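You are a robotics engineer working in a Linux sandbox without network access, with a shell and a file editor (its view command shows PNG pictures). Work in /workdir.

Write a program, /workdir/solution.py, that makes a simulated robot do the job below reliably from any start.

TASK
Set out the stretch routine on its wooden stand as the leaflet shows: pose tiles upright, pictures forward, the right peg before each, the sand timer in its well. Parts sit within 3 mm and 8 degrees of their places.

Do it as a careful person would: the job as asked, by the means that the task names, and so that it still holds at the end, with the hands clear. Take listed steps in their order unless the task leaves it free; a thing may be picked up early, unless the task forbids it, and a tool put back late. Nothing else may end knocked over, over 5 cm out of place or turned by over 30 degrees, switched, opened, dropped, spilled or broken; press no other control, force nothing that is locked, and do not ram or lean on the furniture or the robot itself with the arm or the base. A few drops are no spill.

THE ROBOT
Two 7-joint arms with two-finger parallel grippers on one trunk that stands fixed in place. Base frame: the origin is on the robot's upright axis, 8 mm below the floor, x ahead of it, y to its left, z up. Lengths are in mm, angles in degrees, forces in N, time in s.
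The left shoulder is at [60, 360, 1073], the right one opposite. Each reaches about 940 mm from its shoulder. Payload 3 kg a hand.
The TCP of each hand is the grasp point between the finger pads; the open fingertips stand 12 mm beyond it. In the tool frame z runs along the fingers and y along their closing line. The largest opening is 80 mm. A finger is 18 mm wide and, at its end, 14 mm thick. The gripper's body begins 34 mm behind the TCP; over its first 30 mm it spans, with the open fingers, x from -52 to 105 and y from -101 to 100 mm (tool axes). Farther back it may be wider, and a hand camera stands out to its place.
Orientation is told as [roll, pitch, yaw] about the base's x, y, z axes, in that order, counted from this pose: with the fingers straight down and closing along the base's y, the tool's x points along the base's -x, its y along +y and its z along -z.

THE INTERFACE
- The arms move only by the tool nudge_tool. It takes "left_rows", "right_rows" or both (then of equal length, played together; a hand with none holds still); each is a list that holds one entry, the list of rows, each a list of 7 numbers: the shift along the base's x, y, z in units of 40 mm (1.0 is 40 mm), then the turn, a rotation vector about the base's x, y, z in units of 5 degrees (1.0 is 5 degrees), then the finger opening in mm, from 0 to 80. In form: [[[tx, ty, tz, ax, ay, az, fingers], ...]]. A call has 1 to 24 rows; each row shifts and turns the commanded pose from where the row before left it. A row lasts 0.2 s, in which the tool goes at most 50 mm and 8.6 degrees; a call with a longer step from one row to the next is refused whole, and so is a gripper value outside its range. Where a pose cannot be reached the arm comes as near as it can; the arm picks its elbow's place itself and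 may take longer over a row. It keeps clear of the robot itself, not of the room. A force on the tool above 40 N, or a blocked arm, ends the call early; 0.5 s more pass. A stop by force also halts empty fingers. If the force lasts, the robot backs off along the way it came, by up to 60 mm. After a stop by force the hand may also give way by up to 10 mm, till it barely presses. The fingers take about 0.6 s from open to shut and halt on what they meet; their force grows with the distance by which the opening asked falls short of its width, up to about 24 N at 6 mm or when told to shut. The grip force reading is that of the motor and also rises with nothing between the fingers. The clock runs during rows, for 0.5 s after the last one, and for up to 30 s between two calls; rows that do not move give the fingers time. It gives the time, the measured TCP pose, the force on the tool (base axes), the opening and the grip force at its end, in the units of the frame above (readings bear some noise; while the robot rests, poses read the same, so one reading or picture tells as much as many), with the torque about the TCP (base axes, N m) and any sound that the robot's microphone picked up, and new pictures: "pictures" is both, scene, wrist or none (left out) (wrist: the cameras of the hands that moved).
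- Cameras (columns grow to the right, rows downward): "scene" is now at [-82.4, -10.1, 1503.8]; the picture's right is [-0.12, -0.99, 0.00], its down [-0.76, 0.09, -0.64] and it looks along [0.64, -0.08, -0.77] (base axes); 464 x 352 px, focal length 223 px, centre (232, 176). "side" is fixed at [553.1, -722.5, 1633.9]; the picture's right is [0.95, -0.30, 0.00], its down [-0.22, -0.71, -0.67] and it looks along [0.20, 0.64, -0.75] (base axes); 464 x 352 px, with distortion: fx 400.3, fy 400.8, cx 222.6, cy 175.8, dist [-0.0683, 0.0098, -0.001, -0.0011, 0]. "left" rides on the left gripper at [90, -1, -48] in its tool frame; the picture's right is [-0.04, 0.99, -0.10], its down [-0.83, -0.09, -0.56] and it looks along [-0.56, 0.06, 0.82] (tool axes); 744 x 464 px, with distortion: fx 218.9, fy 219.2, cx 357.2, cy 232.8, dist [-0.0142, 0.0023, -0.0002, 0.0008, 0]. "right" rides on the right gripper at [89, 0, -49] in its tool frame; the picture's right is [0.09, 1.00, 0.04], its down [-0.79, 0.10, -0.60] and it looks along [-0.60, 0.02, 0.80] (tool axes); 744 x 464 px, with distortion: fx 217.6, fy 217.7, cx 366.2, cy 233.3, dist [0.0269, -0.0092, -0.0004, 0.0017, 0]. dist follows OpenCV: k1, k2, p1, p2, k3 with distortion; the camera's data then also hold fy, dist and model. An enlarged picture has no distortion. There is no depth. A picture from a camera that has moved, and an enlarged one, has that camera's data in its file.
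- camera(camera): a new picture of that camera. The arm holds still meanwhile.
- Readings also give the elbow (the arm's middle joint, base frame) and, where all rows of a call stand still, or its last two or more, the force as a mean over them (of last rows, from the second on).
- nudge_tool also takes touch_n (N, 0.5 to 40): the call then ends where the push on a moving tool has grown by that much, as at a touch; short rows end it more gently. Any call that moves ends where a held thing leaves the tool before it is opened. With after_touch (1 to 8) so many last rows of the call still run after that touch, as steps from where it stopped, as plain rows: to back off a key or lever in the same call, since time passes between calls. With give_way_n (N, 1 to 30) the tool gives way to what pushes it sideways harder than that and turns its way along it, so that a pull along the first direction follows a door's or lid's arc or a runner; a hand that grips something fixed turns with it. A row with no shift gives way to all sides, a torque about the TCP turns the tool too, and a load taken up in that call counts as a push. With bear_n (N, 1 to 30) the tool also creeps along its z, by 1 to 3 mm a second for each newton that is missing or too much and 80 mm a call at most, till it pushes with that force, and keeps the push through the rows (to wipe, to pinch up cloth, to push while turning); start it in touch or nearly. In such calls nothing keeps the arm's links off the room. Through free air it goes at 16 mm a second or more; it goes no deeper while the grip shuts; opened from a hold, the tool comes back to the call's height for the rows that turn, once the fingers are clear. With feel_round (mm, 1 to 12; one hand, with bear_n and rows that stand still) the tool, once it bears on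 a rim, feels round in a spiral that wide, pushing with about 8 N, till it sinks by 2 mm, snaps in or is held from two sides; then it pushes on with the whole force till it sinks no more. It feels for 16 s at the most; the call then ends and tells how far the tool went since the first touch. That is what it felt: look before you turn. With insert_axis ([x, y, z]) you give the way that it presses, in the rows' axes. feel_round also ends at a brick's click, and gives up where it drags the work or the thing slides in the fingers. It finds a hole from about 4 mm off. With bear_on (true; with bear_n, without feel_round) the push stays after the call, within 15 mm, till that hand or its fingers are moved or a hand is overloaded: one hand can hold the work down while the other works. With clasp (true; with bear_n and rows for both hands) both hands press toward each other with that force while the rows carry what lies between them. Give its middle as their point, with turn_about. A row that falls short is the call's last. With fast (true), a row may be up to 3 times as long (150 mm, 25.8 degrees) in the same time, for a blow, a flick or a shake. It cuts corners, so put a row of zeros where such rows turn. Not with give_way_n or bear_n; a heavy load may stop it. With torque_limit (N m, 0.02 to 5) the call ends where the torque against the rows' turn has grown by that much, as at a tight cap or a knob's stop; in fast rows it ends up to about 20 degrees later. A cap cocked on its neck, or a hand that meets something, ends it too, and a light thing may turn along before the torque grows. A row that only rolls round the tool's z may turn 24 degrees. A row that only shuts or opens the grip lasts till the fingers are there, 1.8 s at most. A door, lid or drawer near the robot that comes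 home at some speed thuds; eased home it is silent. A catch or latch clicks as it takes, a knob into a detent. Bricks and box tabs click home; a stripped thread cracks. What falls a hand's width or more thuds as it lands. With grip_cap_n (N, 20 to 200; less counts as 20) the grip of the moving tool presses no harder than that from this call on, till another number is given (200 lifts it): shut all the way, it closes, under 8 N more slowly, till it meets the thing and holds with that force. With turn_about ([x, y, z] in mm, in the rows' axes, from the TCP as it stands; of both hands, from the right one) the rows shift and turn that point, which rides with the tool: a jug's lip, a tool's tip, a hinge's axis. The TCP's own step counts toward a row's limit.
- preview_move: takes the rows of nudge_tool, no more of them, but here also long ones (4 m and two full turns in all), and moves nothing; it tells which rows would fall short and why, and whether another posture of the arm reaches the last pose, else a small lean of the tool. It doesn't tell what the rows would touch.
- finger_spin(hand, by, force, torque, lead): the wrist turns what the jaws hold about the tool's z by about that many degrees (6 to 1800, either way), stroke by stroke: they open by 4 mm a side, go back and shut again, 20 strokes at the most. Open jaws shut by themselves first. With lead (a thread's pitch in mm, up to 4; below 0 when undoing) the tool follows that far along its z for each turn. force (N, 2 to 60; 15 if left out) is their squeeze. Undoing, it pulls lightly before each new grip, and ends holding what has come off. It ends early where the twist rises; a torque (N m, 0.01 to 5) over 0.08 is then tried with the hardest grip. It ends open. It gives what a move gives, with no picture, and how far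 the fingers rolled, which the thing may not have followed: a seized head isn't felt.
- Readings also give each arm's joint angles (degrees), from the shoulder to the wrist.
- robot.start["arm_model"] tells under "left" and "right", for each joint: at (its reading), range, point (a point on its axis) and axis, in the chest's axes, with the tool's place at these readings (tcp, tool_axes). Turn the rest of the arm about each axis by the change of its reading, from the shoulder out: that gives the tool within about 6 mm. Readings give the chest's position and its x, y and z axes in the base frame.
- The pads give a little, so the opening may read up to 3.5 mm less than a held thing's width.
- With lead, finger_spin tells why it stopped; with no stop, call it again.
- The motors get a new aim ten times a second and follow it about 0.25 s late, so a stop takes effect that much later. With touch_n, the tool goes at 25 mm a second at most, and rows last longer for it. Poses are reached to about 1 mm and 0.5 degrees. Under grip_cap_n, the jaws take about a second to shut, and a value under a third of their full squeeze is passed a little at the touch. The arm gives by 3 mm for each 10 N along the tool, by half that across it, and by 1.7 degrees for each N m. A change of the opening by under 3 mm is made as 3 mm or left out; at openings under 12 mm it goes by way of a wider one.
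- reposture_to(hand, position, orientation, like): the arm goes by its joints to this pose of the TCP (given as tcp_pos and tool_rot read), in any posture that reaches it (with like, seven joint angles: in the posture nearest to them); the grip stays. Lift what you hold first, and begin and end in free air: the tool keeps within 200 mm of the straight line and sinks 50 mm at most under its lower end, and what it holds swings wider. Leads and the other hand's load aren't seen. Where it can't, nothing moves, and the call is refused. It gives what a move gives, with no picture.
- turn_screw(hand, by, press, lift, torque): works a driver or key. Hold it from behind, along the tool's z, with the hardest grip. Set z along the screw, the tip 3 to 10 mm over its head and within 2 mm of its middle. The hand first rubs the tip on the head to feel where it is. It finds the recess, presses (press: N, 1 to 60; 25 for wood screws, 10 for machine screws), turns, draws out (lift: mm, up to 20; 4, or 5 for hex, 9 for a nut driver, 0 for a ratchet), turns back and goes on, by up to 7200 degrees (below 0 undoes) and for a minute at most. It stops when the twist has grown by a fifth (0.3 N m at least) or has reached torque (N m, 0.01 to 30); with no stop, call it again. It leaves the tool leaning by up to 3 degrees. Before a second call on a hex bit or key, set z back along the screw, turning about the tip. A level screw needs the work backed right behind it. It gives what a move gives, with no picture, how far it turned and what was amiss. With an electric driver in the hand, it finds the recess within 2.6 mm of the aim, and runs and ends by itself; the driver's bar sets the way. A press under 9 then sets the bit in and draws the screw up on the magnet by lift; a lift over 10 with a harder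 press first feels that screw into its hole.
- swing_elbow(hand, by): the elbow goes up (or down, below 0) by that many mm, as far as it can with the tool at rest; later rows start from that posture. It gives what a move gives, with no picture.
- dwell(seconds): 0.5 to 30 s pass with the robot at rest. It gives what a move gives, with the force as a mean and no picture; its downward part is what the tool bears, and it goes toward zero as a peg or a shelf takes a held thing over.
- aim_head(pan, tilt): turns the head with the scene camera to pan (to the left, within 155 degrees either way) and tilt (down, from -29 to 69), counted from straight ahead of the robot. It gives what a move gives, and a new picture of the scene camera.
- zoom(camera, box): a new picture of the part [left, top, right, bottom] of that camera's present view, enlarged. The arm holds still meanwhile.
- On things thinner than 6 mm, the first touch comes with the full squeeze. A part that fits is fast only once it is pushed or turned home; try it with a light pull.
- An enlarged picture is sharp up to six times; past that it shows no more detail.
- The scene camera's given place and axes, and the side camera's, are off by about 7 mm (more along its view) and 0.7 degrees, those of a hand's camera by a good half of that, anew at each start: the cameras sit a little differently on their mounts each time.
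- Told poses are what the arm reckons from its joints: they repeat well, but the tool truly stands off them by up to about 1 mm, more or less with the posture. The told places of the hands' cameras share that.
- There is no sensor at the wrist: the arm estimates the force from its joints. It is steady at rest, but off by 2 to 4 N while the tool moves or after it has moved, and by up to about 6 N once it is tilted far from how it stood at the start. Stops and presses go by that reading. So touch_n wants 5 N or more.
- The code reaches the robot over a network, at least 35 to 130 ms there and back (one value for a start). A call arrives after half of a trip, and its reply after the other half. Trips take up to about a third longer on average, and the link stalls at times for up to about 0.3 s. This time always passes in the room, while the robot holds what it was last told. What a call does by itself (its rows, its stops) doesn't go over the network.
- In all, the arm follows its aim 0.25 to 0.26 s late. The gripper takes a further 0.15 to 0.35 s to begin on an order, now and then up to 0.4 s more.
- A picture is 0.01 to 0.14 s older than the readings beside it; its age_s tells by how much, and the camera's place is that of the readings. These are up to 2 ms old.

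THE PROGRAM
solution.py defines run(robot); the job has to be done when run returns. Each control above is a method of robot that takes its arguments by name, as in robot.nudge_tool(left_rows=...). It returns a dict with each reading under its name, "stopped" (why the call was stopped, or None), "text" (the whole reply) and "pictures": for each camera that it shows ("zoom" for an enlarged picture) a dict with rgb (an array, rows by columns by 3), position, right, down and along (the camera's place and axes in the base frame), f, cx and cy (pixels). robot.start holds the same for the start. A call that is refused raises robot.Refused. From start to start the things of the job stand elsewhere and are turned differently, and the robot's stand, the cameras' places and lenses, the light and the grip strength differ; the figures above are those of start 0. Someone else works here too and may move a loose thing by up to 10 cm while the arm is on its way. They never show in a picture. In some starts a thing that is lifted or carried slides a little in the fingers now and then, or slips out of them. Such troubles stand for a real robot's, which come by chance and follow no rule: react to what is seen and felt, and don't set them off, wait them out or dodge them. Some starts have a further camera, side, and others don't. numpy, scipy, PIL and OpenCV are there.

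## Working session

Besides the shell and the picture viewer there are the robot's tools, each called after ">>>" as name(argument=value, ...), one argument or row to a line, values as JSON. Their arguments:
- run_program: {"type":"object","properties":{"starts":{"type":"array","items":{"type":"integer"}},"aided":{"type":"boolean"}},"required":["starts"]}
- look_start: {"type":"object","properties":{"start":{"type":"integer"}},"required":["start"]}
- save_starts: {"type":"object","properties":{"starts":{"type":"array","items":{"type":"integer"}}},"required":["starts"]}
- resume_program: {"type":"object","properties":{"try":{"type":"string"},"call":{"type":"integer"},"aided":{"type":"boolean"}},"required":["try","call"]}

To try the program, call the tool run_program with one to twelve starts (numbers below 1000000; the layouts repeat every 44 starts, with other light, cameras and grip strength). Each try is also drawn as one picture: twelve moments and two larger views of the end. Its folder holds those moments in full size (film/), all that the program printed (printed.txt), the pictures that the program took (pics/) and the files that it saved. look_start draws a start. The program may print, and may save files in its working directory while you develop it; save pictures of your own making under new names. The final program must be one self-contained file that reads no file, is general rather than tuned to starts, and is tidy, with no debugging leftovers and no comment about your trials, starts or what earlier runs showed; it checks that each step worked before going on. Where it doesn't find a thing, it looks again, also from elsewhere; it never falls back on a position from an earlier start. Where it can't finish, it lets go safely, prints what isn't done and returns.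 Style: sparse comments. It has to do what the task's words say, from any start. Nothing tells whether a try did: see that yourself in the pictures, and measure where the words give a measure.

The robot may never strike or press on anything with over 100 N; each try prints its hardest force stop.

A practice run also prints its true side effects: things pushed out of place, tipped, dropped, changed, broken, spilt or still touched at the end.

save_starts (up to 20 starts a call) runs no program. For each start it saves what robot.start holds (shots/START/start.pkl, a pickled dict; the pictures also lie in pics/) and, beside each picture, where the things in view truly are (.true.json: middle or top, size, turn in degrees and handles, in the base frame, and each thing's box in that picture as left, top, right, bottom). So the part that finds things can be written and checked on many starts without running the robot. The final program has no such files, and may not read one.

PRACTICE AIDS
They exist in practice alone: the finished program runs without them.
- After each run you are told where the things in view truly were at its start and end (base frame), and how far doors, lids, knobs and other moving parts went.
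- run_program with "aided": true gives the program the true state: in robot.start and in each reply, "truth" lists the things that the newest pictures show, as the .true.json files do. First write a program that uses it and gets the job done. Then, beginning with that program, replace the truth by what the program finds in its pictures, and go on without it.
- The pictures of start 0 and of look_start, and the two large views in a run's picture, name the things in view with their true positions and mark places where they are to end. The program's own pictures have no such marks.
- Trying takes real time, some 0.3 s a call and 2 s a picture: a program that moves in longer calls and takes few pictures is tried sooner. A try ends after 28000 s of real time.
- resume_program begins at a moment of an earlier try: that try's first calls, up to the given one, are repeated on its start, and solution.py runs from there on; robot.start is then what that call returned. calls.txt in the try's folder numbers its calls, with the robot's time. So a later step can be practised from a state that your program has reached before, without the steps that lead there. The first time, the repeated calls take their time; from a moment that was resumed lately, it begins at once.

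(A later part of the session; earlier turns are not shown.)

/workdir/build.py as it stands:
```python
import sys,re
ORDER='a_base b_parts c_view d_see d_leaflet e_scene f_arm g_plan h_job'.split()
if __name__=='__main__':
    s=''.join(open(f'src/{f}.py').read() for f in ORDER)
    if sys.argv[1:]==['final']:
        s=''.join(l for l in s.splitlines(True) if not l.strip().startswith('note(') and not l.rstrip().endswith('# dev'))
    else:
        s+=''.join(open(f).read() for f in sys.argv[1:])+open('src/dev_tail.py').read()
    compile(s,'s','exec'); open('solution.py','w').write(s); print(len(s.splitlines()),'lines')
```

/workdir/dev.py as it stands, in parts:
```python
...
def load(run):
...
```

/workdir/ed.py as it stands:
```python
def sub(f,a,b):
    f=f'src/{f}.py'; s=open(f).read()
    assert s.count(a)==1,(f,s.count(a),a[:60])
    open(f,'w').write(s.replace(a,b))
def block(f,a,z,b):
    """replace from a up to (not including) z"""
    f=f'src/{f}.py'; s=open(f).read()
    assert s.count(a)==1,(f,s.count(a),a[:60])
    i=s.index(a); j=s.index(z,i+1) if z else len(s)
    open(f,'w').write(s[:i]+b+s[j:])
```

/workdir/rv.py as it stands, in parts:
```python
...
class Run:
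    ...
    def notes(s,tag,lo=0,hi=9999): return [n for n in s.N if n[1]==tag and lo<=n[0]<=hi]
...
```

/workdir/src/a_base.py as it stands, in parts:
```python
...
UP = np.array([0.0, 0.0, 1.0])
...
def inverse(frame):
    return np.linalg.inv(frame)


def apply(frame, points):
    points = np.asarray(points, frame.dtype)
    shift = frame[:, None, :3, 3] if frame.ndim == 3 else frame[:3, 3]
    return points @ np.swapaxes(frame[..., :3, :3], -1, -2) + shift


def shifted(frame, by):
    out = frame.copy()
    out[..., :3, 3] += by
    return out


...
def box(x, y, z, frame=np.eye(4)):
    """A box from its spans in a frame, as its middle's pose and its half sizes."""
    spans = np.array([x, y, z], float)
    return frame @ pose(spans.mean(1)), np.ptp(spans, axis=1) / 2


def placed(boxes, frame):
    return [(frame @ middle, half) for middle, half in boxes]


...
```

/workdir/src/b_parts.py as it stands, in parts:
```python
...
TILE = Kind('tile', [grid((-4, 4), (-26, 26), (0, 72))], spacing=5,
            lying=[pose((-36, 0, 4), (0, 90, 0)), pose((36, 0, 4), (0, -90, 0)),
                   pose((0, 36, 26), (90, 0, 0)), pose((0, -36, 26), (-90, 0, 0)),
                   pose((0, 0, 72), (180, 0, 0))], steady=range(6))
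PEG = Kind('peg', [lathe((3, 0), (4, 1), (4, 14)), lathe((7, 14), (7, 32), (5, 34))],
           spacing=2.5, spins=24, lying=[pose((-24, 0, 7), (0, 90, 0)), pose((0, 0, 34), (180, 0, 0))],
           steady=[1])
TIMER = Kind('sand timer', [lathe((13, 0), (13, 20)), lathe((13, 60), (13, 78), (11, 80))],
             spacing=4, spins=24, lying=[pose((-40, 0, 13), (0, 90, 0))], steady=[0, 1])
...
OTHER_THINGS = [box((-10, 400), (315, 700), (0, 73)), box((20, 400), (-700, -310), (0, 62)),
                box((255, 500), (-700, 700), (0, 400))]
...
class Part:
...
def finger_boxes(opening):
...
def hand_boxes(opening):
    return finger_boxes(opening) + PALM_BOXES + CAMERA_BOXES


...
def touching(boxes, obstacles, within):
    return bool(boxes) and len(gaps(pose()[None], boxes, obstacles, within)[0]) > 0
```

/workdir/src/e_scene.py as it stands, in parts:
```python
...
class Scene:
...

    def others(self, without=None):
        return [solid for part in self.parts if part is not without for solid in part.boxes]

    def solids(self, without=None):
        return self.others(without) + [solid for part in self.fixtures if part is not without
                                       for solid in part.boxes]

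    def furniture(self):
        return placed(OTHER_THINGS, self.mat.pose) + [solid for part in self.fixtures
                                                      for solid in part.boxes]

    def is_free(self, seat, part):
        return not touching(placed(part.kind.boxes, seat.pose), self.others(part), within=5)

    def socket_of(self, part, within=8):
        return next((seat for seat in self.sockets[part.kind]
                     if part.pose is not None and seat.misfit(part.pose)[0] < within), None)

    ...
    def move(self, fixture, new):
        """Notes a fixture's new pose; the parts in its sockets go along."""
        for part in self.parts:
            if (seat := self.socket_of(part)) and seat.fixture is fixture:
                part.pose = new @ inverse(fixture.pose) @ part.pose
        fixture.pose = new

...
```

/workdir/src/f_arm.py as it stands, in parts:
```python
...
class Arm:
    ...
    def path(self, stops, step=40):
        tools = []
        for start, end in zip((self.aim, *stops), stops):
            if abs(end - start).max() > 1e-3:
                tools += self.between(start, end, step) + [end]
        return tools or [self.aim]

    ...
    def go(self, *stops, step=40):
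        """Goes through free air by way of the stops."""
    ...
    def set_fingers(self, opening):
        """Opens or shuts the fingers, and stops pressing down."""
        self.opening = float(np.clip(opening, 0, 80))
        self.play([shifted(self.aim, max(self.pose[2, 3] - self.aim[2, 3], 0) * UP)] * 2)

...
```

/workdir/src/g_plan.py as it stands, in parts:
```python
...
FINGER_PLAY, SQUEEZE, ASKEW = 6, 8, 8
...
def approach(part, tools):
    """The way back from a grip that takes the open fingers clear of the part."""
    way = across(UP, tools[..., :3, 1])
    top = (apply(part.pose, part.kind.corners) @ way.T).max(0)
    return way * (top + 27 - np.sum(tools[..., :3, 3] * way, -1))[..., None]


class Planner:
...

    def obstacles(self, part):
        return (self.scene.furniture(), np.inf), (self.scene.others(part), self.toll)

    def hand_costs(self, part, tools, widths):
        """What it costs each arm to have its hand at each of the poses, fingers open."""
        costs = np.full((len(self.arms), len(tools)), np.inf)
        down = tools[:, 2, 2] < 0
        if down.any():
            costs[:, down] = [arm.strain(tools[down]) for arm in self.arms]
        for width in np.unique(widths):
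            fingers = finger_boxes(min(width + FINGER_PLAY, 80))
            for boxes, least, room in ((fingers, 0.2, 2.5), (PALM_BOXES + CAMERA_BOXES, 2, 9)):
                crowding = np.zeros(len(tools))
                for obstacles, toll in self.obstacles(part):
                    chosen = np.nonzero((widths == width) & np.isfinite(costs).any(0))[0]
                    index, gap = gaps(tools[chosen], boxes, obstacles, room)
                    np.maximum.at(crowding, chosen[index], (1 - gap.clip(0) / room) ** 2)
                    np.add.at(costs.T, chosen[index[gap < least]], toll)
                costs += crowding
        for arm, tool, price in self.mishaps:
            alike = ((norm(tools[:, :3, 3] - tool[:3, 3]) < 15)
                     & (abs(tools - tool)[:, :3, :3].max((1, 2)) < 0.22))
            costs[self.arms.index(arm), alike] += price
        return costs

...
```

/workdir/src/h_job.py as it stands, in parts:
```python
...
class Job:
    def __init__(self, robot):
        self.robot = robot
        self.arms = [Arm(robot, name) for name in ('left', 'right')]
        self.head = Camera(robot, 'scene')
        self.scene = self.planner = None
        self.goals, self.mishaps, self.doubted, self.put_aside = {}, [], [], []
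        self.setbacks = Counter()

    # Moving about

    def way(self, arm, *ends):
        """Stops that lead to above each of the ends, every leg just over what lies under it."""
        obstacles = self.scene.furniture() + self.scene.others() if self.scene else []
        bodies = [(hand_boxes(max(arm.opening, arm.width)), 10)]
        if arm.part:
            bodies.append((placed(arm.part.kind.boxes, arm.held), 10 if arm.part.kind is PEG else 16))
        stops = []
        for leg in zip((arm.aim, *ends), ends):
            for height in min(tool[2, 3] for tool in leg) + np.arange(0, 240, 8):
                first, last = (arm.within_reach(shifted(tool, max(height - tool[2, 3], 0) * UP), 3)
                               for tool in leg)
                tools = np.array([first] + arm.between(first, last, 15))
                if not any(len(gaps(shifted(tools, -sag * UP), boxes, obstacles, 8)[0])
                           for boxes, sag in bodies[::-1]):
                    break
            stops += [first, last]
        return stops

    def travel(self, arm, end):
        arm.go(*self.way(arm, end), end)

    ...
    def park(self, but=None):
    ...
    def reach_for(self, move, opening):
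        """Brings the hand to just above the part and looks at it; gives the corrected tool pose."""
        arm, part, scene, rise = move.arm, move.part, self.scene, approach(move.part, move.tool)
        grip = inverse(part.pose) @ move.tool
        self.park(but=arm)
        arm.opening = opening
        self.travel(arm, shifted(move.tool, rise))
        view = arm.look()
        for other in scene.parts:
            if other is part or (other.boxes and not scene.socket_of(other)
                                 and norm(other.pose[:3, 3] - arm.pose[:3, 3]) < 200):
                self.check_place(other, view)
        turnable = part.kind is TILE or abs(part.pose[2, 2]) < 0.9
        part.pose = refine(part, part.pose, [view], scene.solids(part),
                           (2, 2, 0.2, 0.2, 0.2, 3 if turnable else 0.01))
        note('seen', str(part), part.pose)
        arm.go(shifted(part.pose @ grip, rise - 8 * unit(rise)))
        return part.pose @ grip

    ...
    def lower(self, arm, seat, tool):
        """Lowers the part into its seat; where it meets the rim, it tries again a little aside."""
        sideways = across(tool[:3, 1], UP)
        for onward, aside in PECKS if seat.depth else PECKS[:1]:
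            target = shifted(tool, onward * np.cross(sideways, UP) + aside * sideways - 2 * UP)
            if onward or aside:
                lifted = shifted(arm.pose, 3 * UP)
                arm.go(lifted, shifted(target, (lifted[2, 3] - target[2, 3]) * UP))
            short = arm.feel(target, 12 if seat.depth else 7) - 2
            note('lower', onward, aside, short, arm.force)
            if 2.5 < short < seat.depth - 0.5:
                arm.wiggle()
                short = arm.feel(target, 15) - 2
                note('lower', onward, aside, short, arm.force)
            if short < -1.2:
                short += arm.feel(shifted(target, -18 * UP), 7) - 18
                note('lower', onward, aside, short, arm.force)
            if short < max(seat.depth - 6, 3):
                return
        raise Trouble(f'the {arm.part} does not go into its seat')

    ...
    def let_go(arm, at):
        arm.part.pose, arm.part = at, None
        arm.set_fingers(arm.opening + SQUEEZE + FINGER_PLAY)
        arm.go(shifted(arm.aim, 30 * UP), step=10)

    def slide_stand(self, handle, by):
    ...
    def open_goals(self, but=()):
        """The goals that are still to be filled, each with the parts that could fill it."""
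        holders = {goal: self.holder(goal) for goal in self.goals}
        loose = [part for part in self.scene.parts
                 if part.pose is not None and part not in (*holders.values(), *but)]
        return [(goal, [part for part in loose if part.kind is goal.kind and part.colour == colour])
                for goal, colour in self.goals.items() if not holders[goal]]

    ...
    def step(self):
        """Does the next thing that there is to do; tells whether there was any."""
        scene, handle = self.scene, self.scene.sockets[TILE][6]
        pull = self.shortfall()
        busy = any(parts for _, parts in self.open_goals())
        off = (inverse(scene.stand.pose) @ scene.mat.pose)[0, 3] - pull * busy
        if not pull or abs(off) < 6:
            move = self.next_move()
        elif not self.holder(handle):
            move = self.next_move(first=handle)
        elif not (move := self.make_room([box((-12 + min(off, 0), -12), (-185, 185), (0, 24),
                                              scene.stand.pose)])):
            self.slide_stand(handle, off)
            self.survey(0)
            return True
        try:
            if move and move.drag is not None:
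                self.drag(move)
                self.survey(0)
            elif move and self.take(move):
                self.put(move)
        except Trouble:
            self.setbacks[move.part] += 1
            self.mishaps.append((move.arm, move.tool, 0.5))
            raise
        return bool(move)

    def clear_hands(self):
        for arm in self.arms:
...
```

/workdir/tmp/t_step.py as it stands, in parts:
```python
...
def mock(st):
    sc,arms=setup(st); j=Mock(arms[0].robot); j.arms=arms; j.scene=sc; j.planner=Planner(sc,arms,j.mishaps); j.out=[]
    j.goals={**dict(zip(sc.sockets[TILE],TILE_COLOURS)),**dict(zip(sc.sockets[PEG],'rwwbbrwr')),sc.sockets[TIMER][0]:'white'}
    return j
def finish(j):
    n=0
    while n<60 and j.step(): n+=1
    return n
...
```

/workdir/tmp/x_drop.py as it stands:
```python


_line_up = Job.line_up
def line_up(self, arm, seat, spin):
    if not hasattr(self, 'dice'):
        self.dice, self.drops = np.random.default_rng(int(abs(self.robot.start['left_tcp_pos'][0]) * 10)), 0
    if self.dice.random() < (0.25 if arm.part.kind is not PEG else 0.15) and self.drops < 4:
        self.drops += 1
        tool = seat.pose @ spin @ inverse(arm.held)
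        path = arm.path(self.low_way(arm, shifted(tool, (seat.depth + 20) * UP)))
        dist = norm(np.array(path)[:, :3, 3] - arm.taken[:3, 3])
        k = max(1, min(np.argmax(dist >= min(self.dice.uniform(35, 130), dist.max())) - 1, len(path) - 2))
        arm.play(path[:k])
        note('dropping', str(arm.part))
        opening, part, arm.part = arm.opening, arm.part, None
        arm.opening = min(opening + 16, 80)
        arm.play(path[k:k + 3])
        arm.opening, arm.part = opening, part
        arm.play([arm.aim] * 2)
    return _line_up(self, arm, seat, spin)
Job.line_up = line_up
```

```bash
cd /workdir && cp -r src tmp/src_bak4 && cat > tmp/e1.py <<'EOF'
import sys; sys.path.insert(0,'.')
from ed import *
# 1: rise clear, change the opening in free air
sub('h_job',"""        arm.part.pose, arm.part = at, None
        arm.set_fingers(arm.opening + SQUEEZE + FINGER_PLAY)
        arm.go(shifted(arm.aim, 30 * UP), step=10)
""","""        part, arm.part = arm.part, None
        part.pose = at
        arm.set_fingers(arm.opening + SQUEEZE + FINGER_PLAY)
        arm.go(shifted(arm.aim, approach(part, arm.aim)), step=10)
""")
sub('h_job',"""    def way(self, arm, *ends):
""","""    def way(self, arm, *ends, opening=None):
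""")
sub('h_job',"""        obstacles = self.scene.furniture() + self.scene.others() if self.scene else []
        bodies = [(hand_boxes(max(arm.opening, arm.width)), 10)]
""","""        obstacles = self.scene.solids() + self.scene.keep_outs() if self.scene else []
        bodies = [(hand_boxes(arm.width), 10)]
        if opening is not None:
            bodies.append((finger_boxes(opening), 10))
""")
sub('h_job',"""        grip = inverse(part.pose) @ move.tool
        self.park(but=arm)
        arm.opening = opening
        self.travel(arm, shifted(move.tool, rise))
""","""        grip, above = inverse(part.pose) @ move.tool, shifted(move.tool, rise)
        self.park(but=arm)
        first, last = self.way(arm, above, opening=opening)
        arm.go(first)
        arm.set_fingers(opening)
        arm.go(last, above)
""")
# 2: keep-outs
sub('e_scene',"""    def others(self, without=None):
        return [solid for part in self.parts if part is not without for solid in part.boxes]

    def solids(self, without=None):
        return self.others(without) + [solid for part in self.fixtures if part is not without
                                       for solid in part.boxes]

    def furniture(self):
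        return placed(OTHER_THINGS, self.mat.pose) + [solid for part in self.fixtures
                                                      for solid in part.boxes]
""","""    def others(self, without=None):
        return [solid for part in self.parts if part is not without for solid in part.boxes]

    def furniture(self, without=None):
        return [solid for part in self.fixtures if part is not without for solid in part.boxes]

    def solids(self, without=None):
        return self.others(without) + self.furniture(without)

    def keep_outs(self, stray=None):
        \"\"\"The zones round the other things, except where a stray part has to be fetched.\"\"\"
        fetched = stray.boxes if stray and not self.socket_of(stray) else []
        return [zone for zone in placed(OTHER_THINGS, self.mat.pose) if not touching(fetched, [zone], 5)]
""")
sub('g_plan',"""    def obstacles(self, part):
        return (self.scene.furniture(), np.inf), (self.scene.others(part), self.toll)
""","""    def obstacles(self, part, bulky=False):
        fixed = self.scene.furniture() + self.scene.keep_outs(None if bulky else part)
        return (fixed, np.inf), (self.scene.others(part), self.toll)
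""")
sub('g_plan',"""                for obstacles, toll in self.obstacles(part):
                    chosen""","""                for obstacles, toll in self.obstacles(part, bulky=boxes is not fingers):
                    chosen""")
# 3: push the stand back when jammed
sub('h_job',"""        self.setbacks = Counter()
""","""        self.setbacks, self.impasses = Counter(), 0
""")
sub('h_job',"""        off = (inverse(scene.stand.pose) @ scene.mat.pose)[0, 3] - pull * busy
""","""        # After an impasse the stand goes back, which widens the ground before it.
        off = (inverse(scene.stand.pose) @ scene.mat.pose)[0, 3] - pull * (busy and self.impasses in (0, 2))
""")
sub('h_job',"box((-12 + min(off, 0), -12)","box((-32 + min(off, 0), -12)")
sub('h_job',"""            raise
        return bool(move)
""","""            raise
        self.impasses += busy and not move
        return bool(move)
""")
# 4
sub('h_job',"if short < max(seat.depth - 6, 3):","if short < (seat.depth - 6 if seat.depth else 8):")
EOF
python tmp/e1.py && python build.py && export OMP_NUM_THREADS=1 && (python tmp/t_step.py 2 8 | cut -c1-600 &  python tmp/t_step.py 18 4| cut -c1-600; wait)
```

```text
1831 lines
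2 1 19 pinTl10>1:1.3 oraTr10>sta0:3.4 oraTl20>2:2.1 yelTr10>sta0:3.5 yelTl30>3:2.1 greTr20>4:2.1 teaTl10>5:1.4 bluTl20>6:2.1 purTl20>7:2.1 greTr20>8:2.2 rPl30>1:1.1 wPr30>2:1.1 wPr30>3:1.1 bPr30>4:1.1 bPl30>5:1.1 rPl30>6:1.1 wPr30>7:1.1 rPl20>8:1.5 whiSr30>1:1.0 
8 5 26 purTl30>sta0:3.6 purTr48>7:1.2 rPl20>sta0:1.1 whiSr30>1:1.0 SLIDE-28:1.0 pinTr20>sta0:5.0 pinTl48>1:2.8 oraTl40>2:3.1 yelTr39>3:3.0 greTr60>4:2.9 teaTr10>sta0:5.3 teaTr48>5:3.1 greTr20>8:2.1 rPl30>1:1.1 wPl38>2:1.4 wPr30>3:1.1 bPr20>4:1.1 rPl30>6:1.1 wPl30>7:1.1 pinTl39>rac0:2.6 bluTl39>6:2.2 rPl38>str0:1.2 bPl38>5:1.2 pinTl39>1:2.6 rPr38>8:1.2 SLIDE28:2.1 
18 13 31 purTl20>7:1.8 whiSr30>1:1.0 SLIDE-36:1.0 pinTr0>mat0:6.0 pinTl20>1:1.2 yelTl30>3:2.3 greTr10>rac0:3.9 greTl60>4:2.6 teaTl20>5:1.0 greTr20>rac0:4.5 oraTr48>sta0:6.9 oraTl30>rac0:4.4 oraTl20>2:2.1 greTr20>8:2.1 rPl30>1:1.1 wPl30>2:1.1 wPl30>3:1.1 bPr30>4:1.6 bPl30>5:1.1 rPl30>6:1.1 wPr20>rac1:14.1 wPr0>rac1:9.1 wPr25>str0:4.4 wPl30>7:1.1 rPl38>8:1.2 pinTl20>sta0:2.4 bluTl20>rac0:3.4 pinTl20>rac0:2.1 bluTl20>6:2.2 pinTl20>1:2.1 SLIDE36:2.1 
4 1 21 pinTr20>sta0:4.0 pinTl10>sta0:2.3 pinTl20>1:1.0 yelTl20>3:1.7 oraTl0>rac0:5.1 oraTl20>2:2.2 greTr20>sta0:3.8 greTl30>4:2.1 teaTl20>5:1.0 bluTl20>6:2.2 purTl20>7:2.2 greTr20>8:2.1 rPl30>1:1.1 wPl30>2:1.1 wPl30>3:1.1 bPl30>4:1.1 bPl38>5:1.2 rPl30>6:1.1 wPr30>7:1.1 rPr30>8:1.1 whiSl30>1:1.0 
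```

```bash
cd /workdir && cat > tmp/t40.py <<'EOF'
import sys; sys.path.insert(0,'.'); sys.path.insert(0,'tmp')
from t_step import *
from multiprocessing import Pool
def one(a):
    st,mode=a
    j=mock(st); G=list(j.goals.items())
    order={'a':range(17),'b':[0,1,2,3,8,9,10,11,4,5,6,7,12,13,14,15,16],'c':[0,1,2,3,8,9,10,11,4,5,6,7,12,13,14,15,16],
      'd':[4,5,6,7,0,1,2,3,8,9,10,11,12,13,14,15,16],'e':range(17)}[mode]
    j.goals=dict(G[i] for i in order)
    if mode in 'ce':
        sf=j.shortfall
        j.shortfall=lambda: (sf() if any(g.rim[2]>30 for g,p in j.open_goals()) else 1e-3*bool(sf()))
    n=finish(j)
    flat=sum(('>' in o) and o.split('>')[1][:3] in('mat','rac','sta') and (o.split('>')[1][3]!='0' or o.split('>')[1][:3]=='mat') for o in j.out)
    return st,mode,n,flat,len(j.open_goals()),sum('SLIDE' in o for o in j.out)
if __name__=='__main__':
    with Pool(2) as P: res=P.map(one,[(s,m) for s in range(20) for m in sys.argv[1]],1)
    for m in sys.argv[1]:
        r=[x for x in res if x[1]==m]
        print(m,'moves',sum(x[2] for x in r),'flat',sum(x[3] for x in r),'open',sum(x[4] for x in r),' '.join(f"{x[2]}{'s'*(x[5]>0)}{'f'*x[3]}{'!'*x[4]}" for x in r))
EOF
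export OMP_NUM_THREADS=1; time python tmp/t40.py abcde
```

```text
a moves 413 flat 9 open 0 20f 20f 19 19 21 21f 23f 21 26s 18f 18 18 26 24f 18 20f 17 17 30sff 17
b moves 414 flat 10 open 0 20f 20f 19 19 21 21f 23f 21 26s 18f 18 18 26 24f 18 20f 17 17 31sfff 17
c moves 407 flat 9 open 0 20f 20f 19 19 21 21f 23f 21 24s 18f 18 18 26 24f 18 20f 17 17 26sff 17
d moves 405 flat 11 open 0 20f 20f 18 20 20 20f 24f 20 25sf 18f 17 18 24 25f 18 19f 17 18 27sfff 17
e moves 408 flat 10 open 0 20f 20f 19 19 21 21f 23f 21 24s 18f 18 18 26 24f 18 20f 17 17 27sfff 17
real	1m48.074s
user	3m28.996s
sys	0m1.777s
```

```bash
cd /workdir && sed -n 1,25p tmp/t_plan.py; cat > tmp/t41.py <<'EOF'
import sys; sys.path.insert(0,'.'); sys.path.insert(0,'tmp')
from t_step import *
import pickle
for a in sys.argv[1:]:
    N=pickle.load(open(f'runs/{a}/notes.pkl','rb')); S=[n for n in N if n[1]=='survey'][-1][2]
    j=mock(int(a.split('start')[1])%44); sc=j.scene
    for f,(n,P) in zip(sc.fixtures,S[17:]): f.pose=P
    sc.parts[:]=[]
    for n,P in S[:17]:
        c,k=n.split(' ',1); k={'tile':TILE,'peg':PEG,'sand timer':TIMER}[k]
        sc.parts.append(Part(k,c[0] if k is PEG else c,P))
    for g,ps in j.open_goals(): print([(str(p),apply(inverse(sc.mat.pose)@p.pose,p.kind.heart).round()) for p in ps])
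    n=finish(j); print(a,n,*j.out,len(j.open_goals()))
EOF
export OMP_NUM_THREADS=1; python tmp/t41.py 016_start48 016_start62
```

```text
import sys; sys.path.insert(0,'.')
from data import *
from truth import things
import time
src(globals(),'a_base','b_parts','c_view','d_see','d_leaflet','e_scene','f_arm','g_plan')
def note(*a): pass
inv={v:k for k,v in NAMES.items()}
TIM={0:(-53.8,-162.9),1:(-57,-167.5),2:(-37.5,-139.5),3:(-70.5,-129.5),4:(-59,-184),5:(-37.5,-140.6),6:(-70,-179),7:(-68,-155),8:(-38,-169),9:(-38,-170)}
class R: pass
def setup(s):
    r=R(); r.start=pickle.load(open(f'shots/{s}/start.pkl','rb')); T=things(s)
    arms=[Arm(r,n) for n in ('left','right')]
    q,z,*_=kit_from_truth(T); S=level(*q[:2],z,np.degrees(q[2])); sc=Scene(S)
    for t in T:
        if 'tile' in t['name']: sc.parts.append(Part(TILE,inv[t['name'][:-10]],level(*t['centre'],t['yaw']+90)@pose((0,0,-36))))
        elif 'peg' in t['name']:
            c=t['centre']
            if t['tilt']<5: P=level(*c)@pose((0,0,-17))
            elif t['tilt']<95: P=level(*c[:2],z+7,yaw_of(S)+10)@pose(turn=(0,90,0))@pose((0,0,-17))
            else: P=level(*c[:2],z+7,180)@pose(turn=(0,105,0))@pose((0,0,-17))
            sc.parts.append(Part(PEG,'',P))
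    for p,c in zip([p for p in sc.parts if p.kind is PEG],np.random.default_rng(s).permutation(list('rwwbbrwr'))): p.colour=c
    sc.parts.append(Part(TIMER,'white',S@pose((*TIM[s%10],0))))
    return sc,arms
if __name__=='__main__':
[('orange tile', array([ 94., 350.,  26.]))]
016_start48 3 oraTl13>rac5:18.2 oraTr70>rac1:10.1 oraTl50>2:3.3 0
[('orange tile', array([  85., -350.,   28.]))]
[('r peg', array([ -52., -163.,    7.]))]
016_start62 3 oraTr30>rac0:7.2 oraTr10>rac0:4.2 oraTl48>2:2.8 1
```

```bash
cd /workdir && sed -i 's/    n=finish(j); print/    n=[finish(j) for _ in range(4)]; print/' tmp/t41.py; export OMP_NUM_THREADS=1; python tmp/t41.py 016_start62; python build.py tmp/x_drop.py
```

```text
[('orange tile', array([  85., -350.,   28.]))]
[('r peg', array([ -52., -163.,    7.]))]
016_start62 [3, 3, 0, 0] oraTr30>rac0:7.2 oraTr10>rac0:4.2 oraTl48>2:2.8 SLIDE34:2.3 rPr8>rac1:9.7 rPr25>8:3.4 0
1852 lines
```

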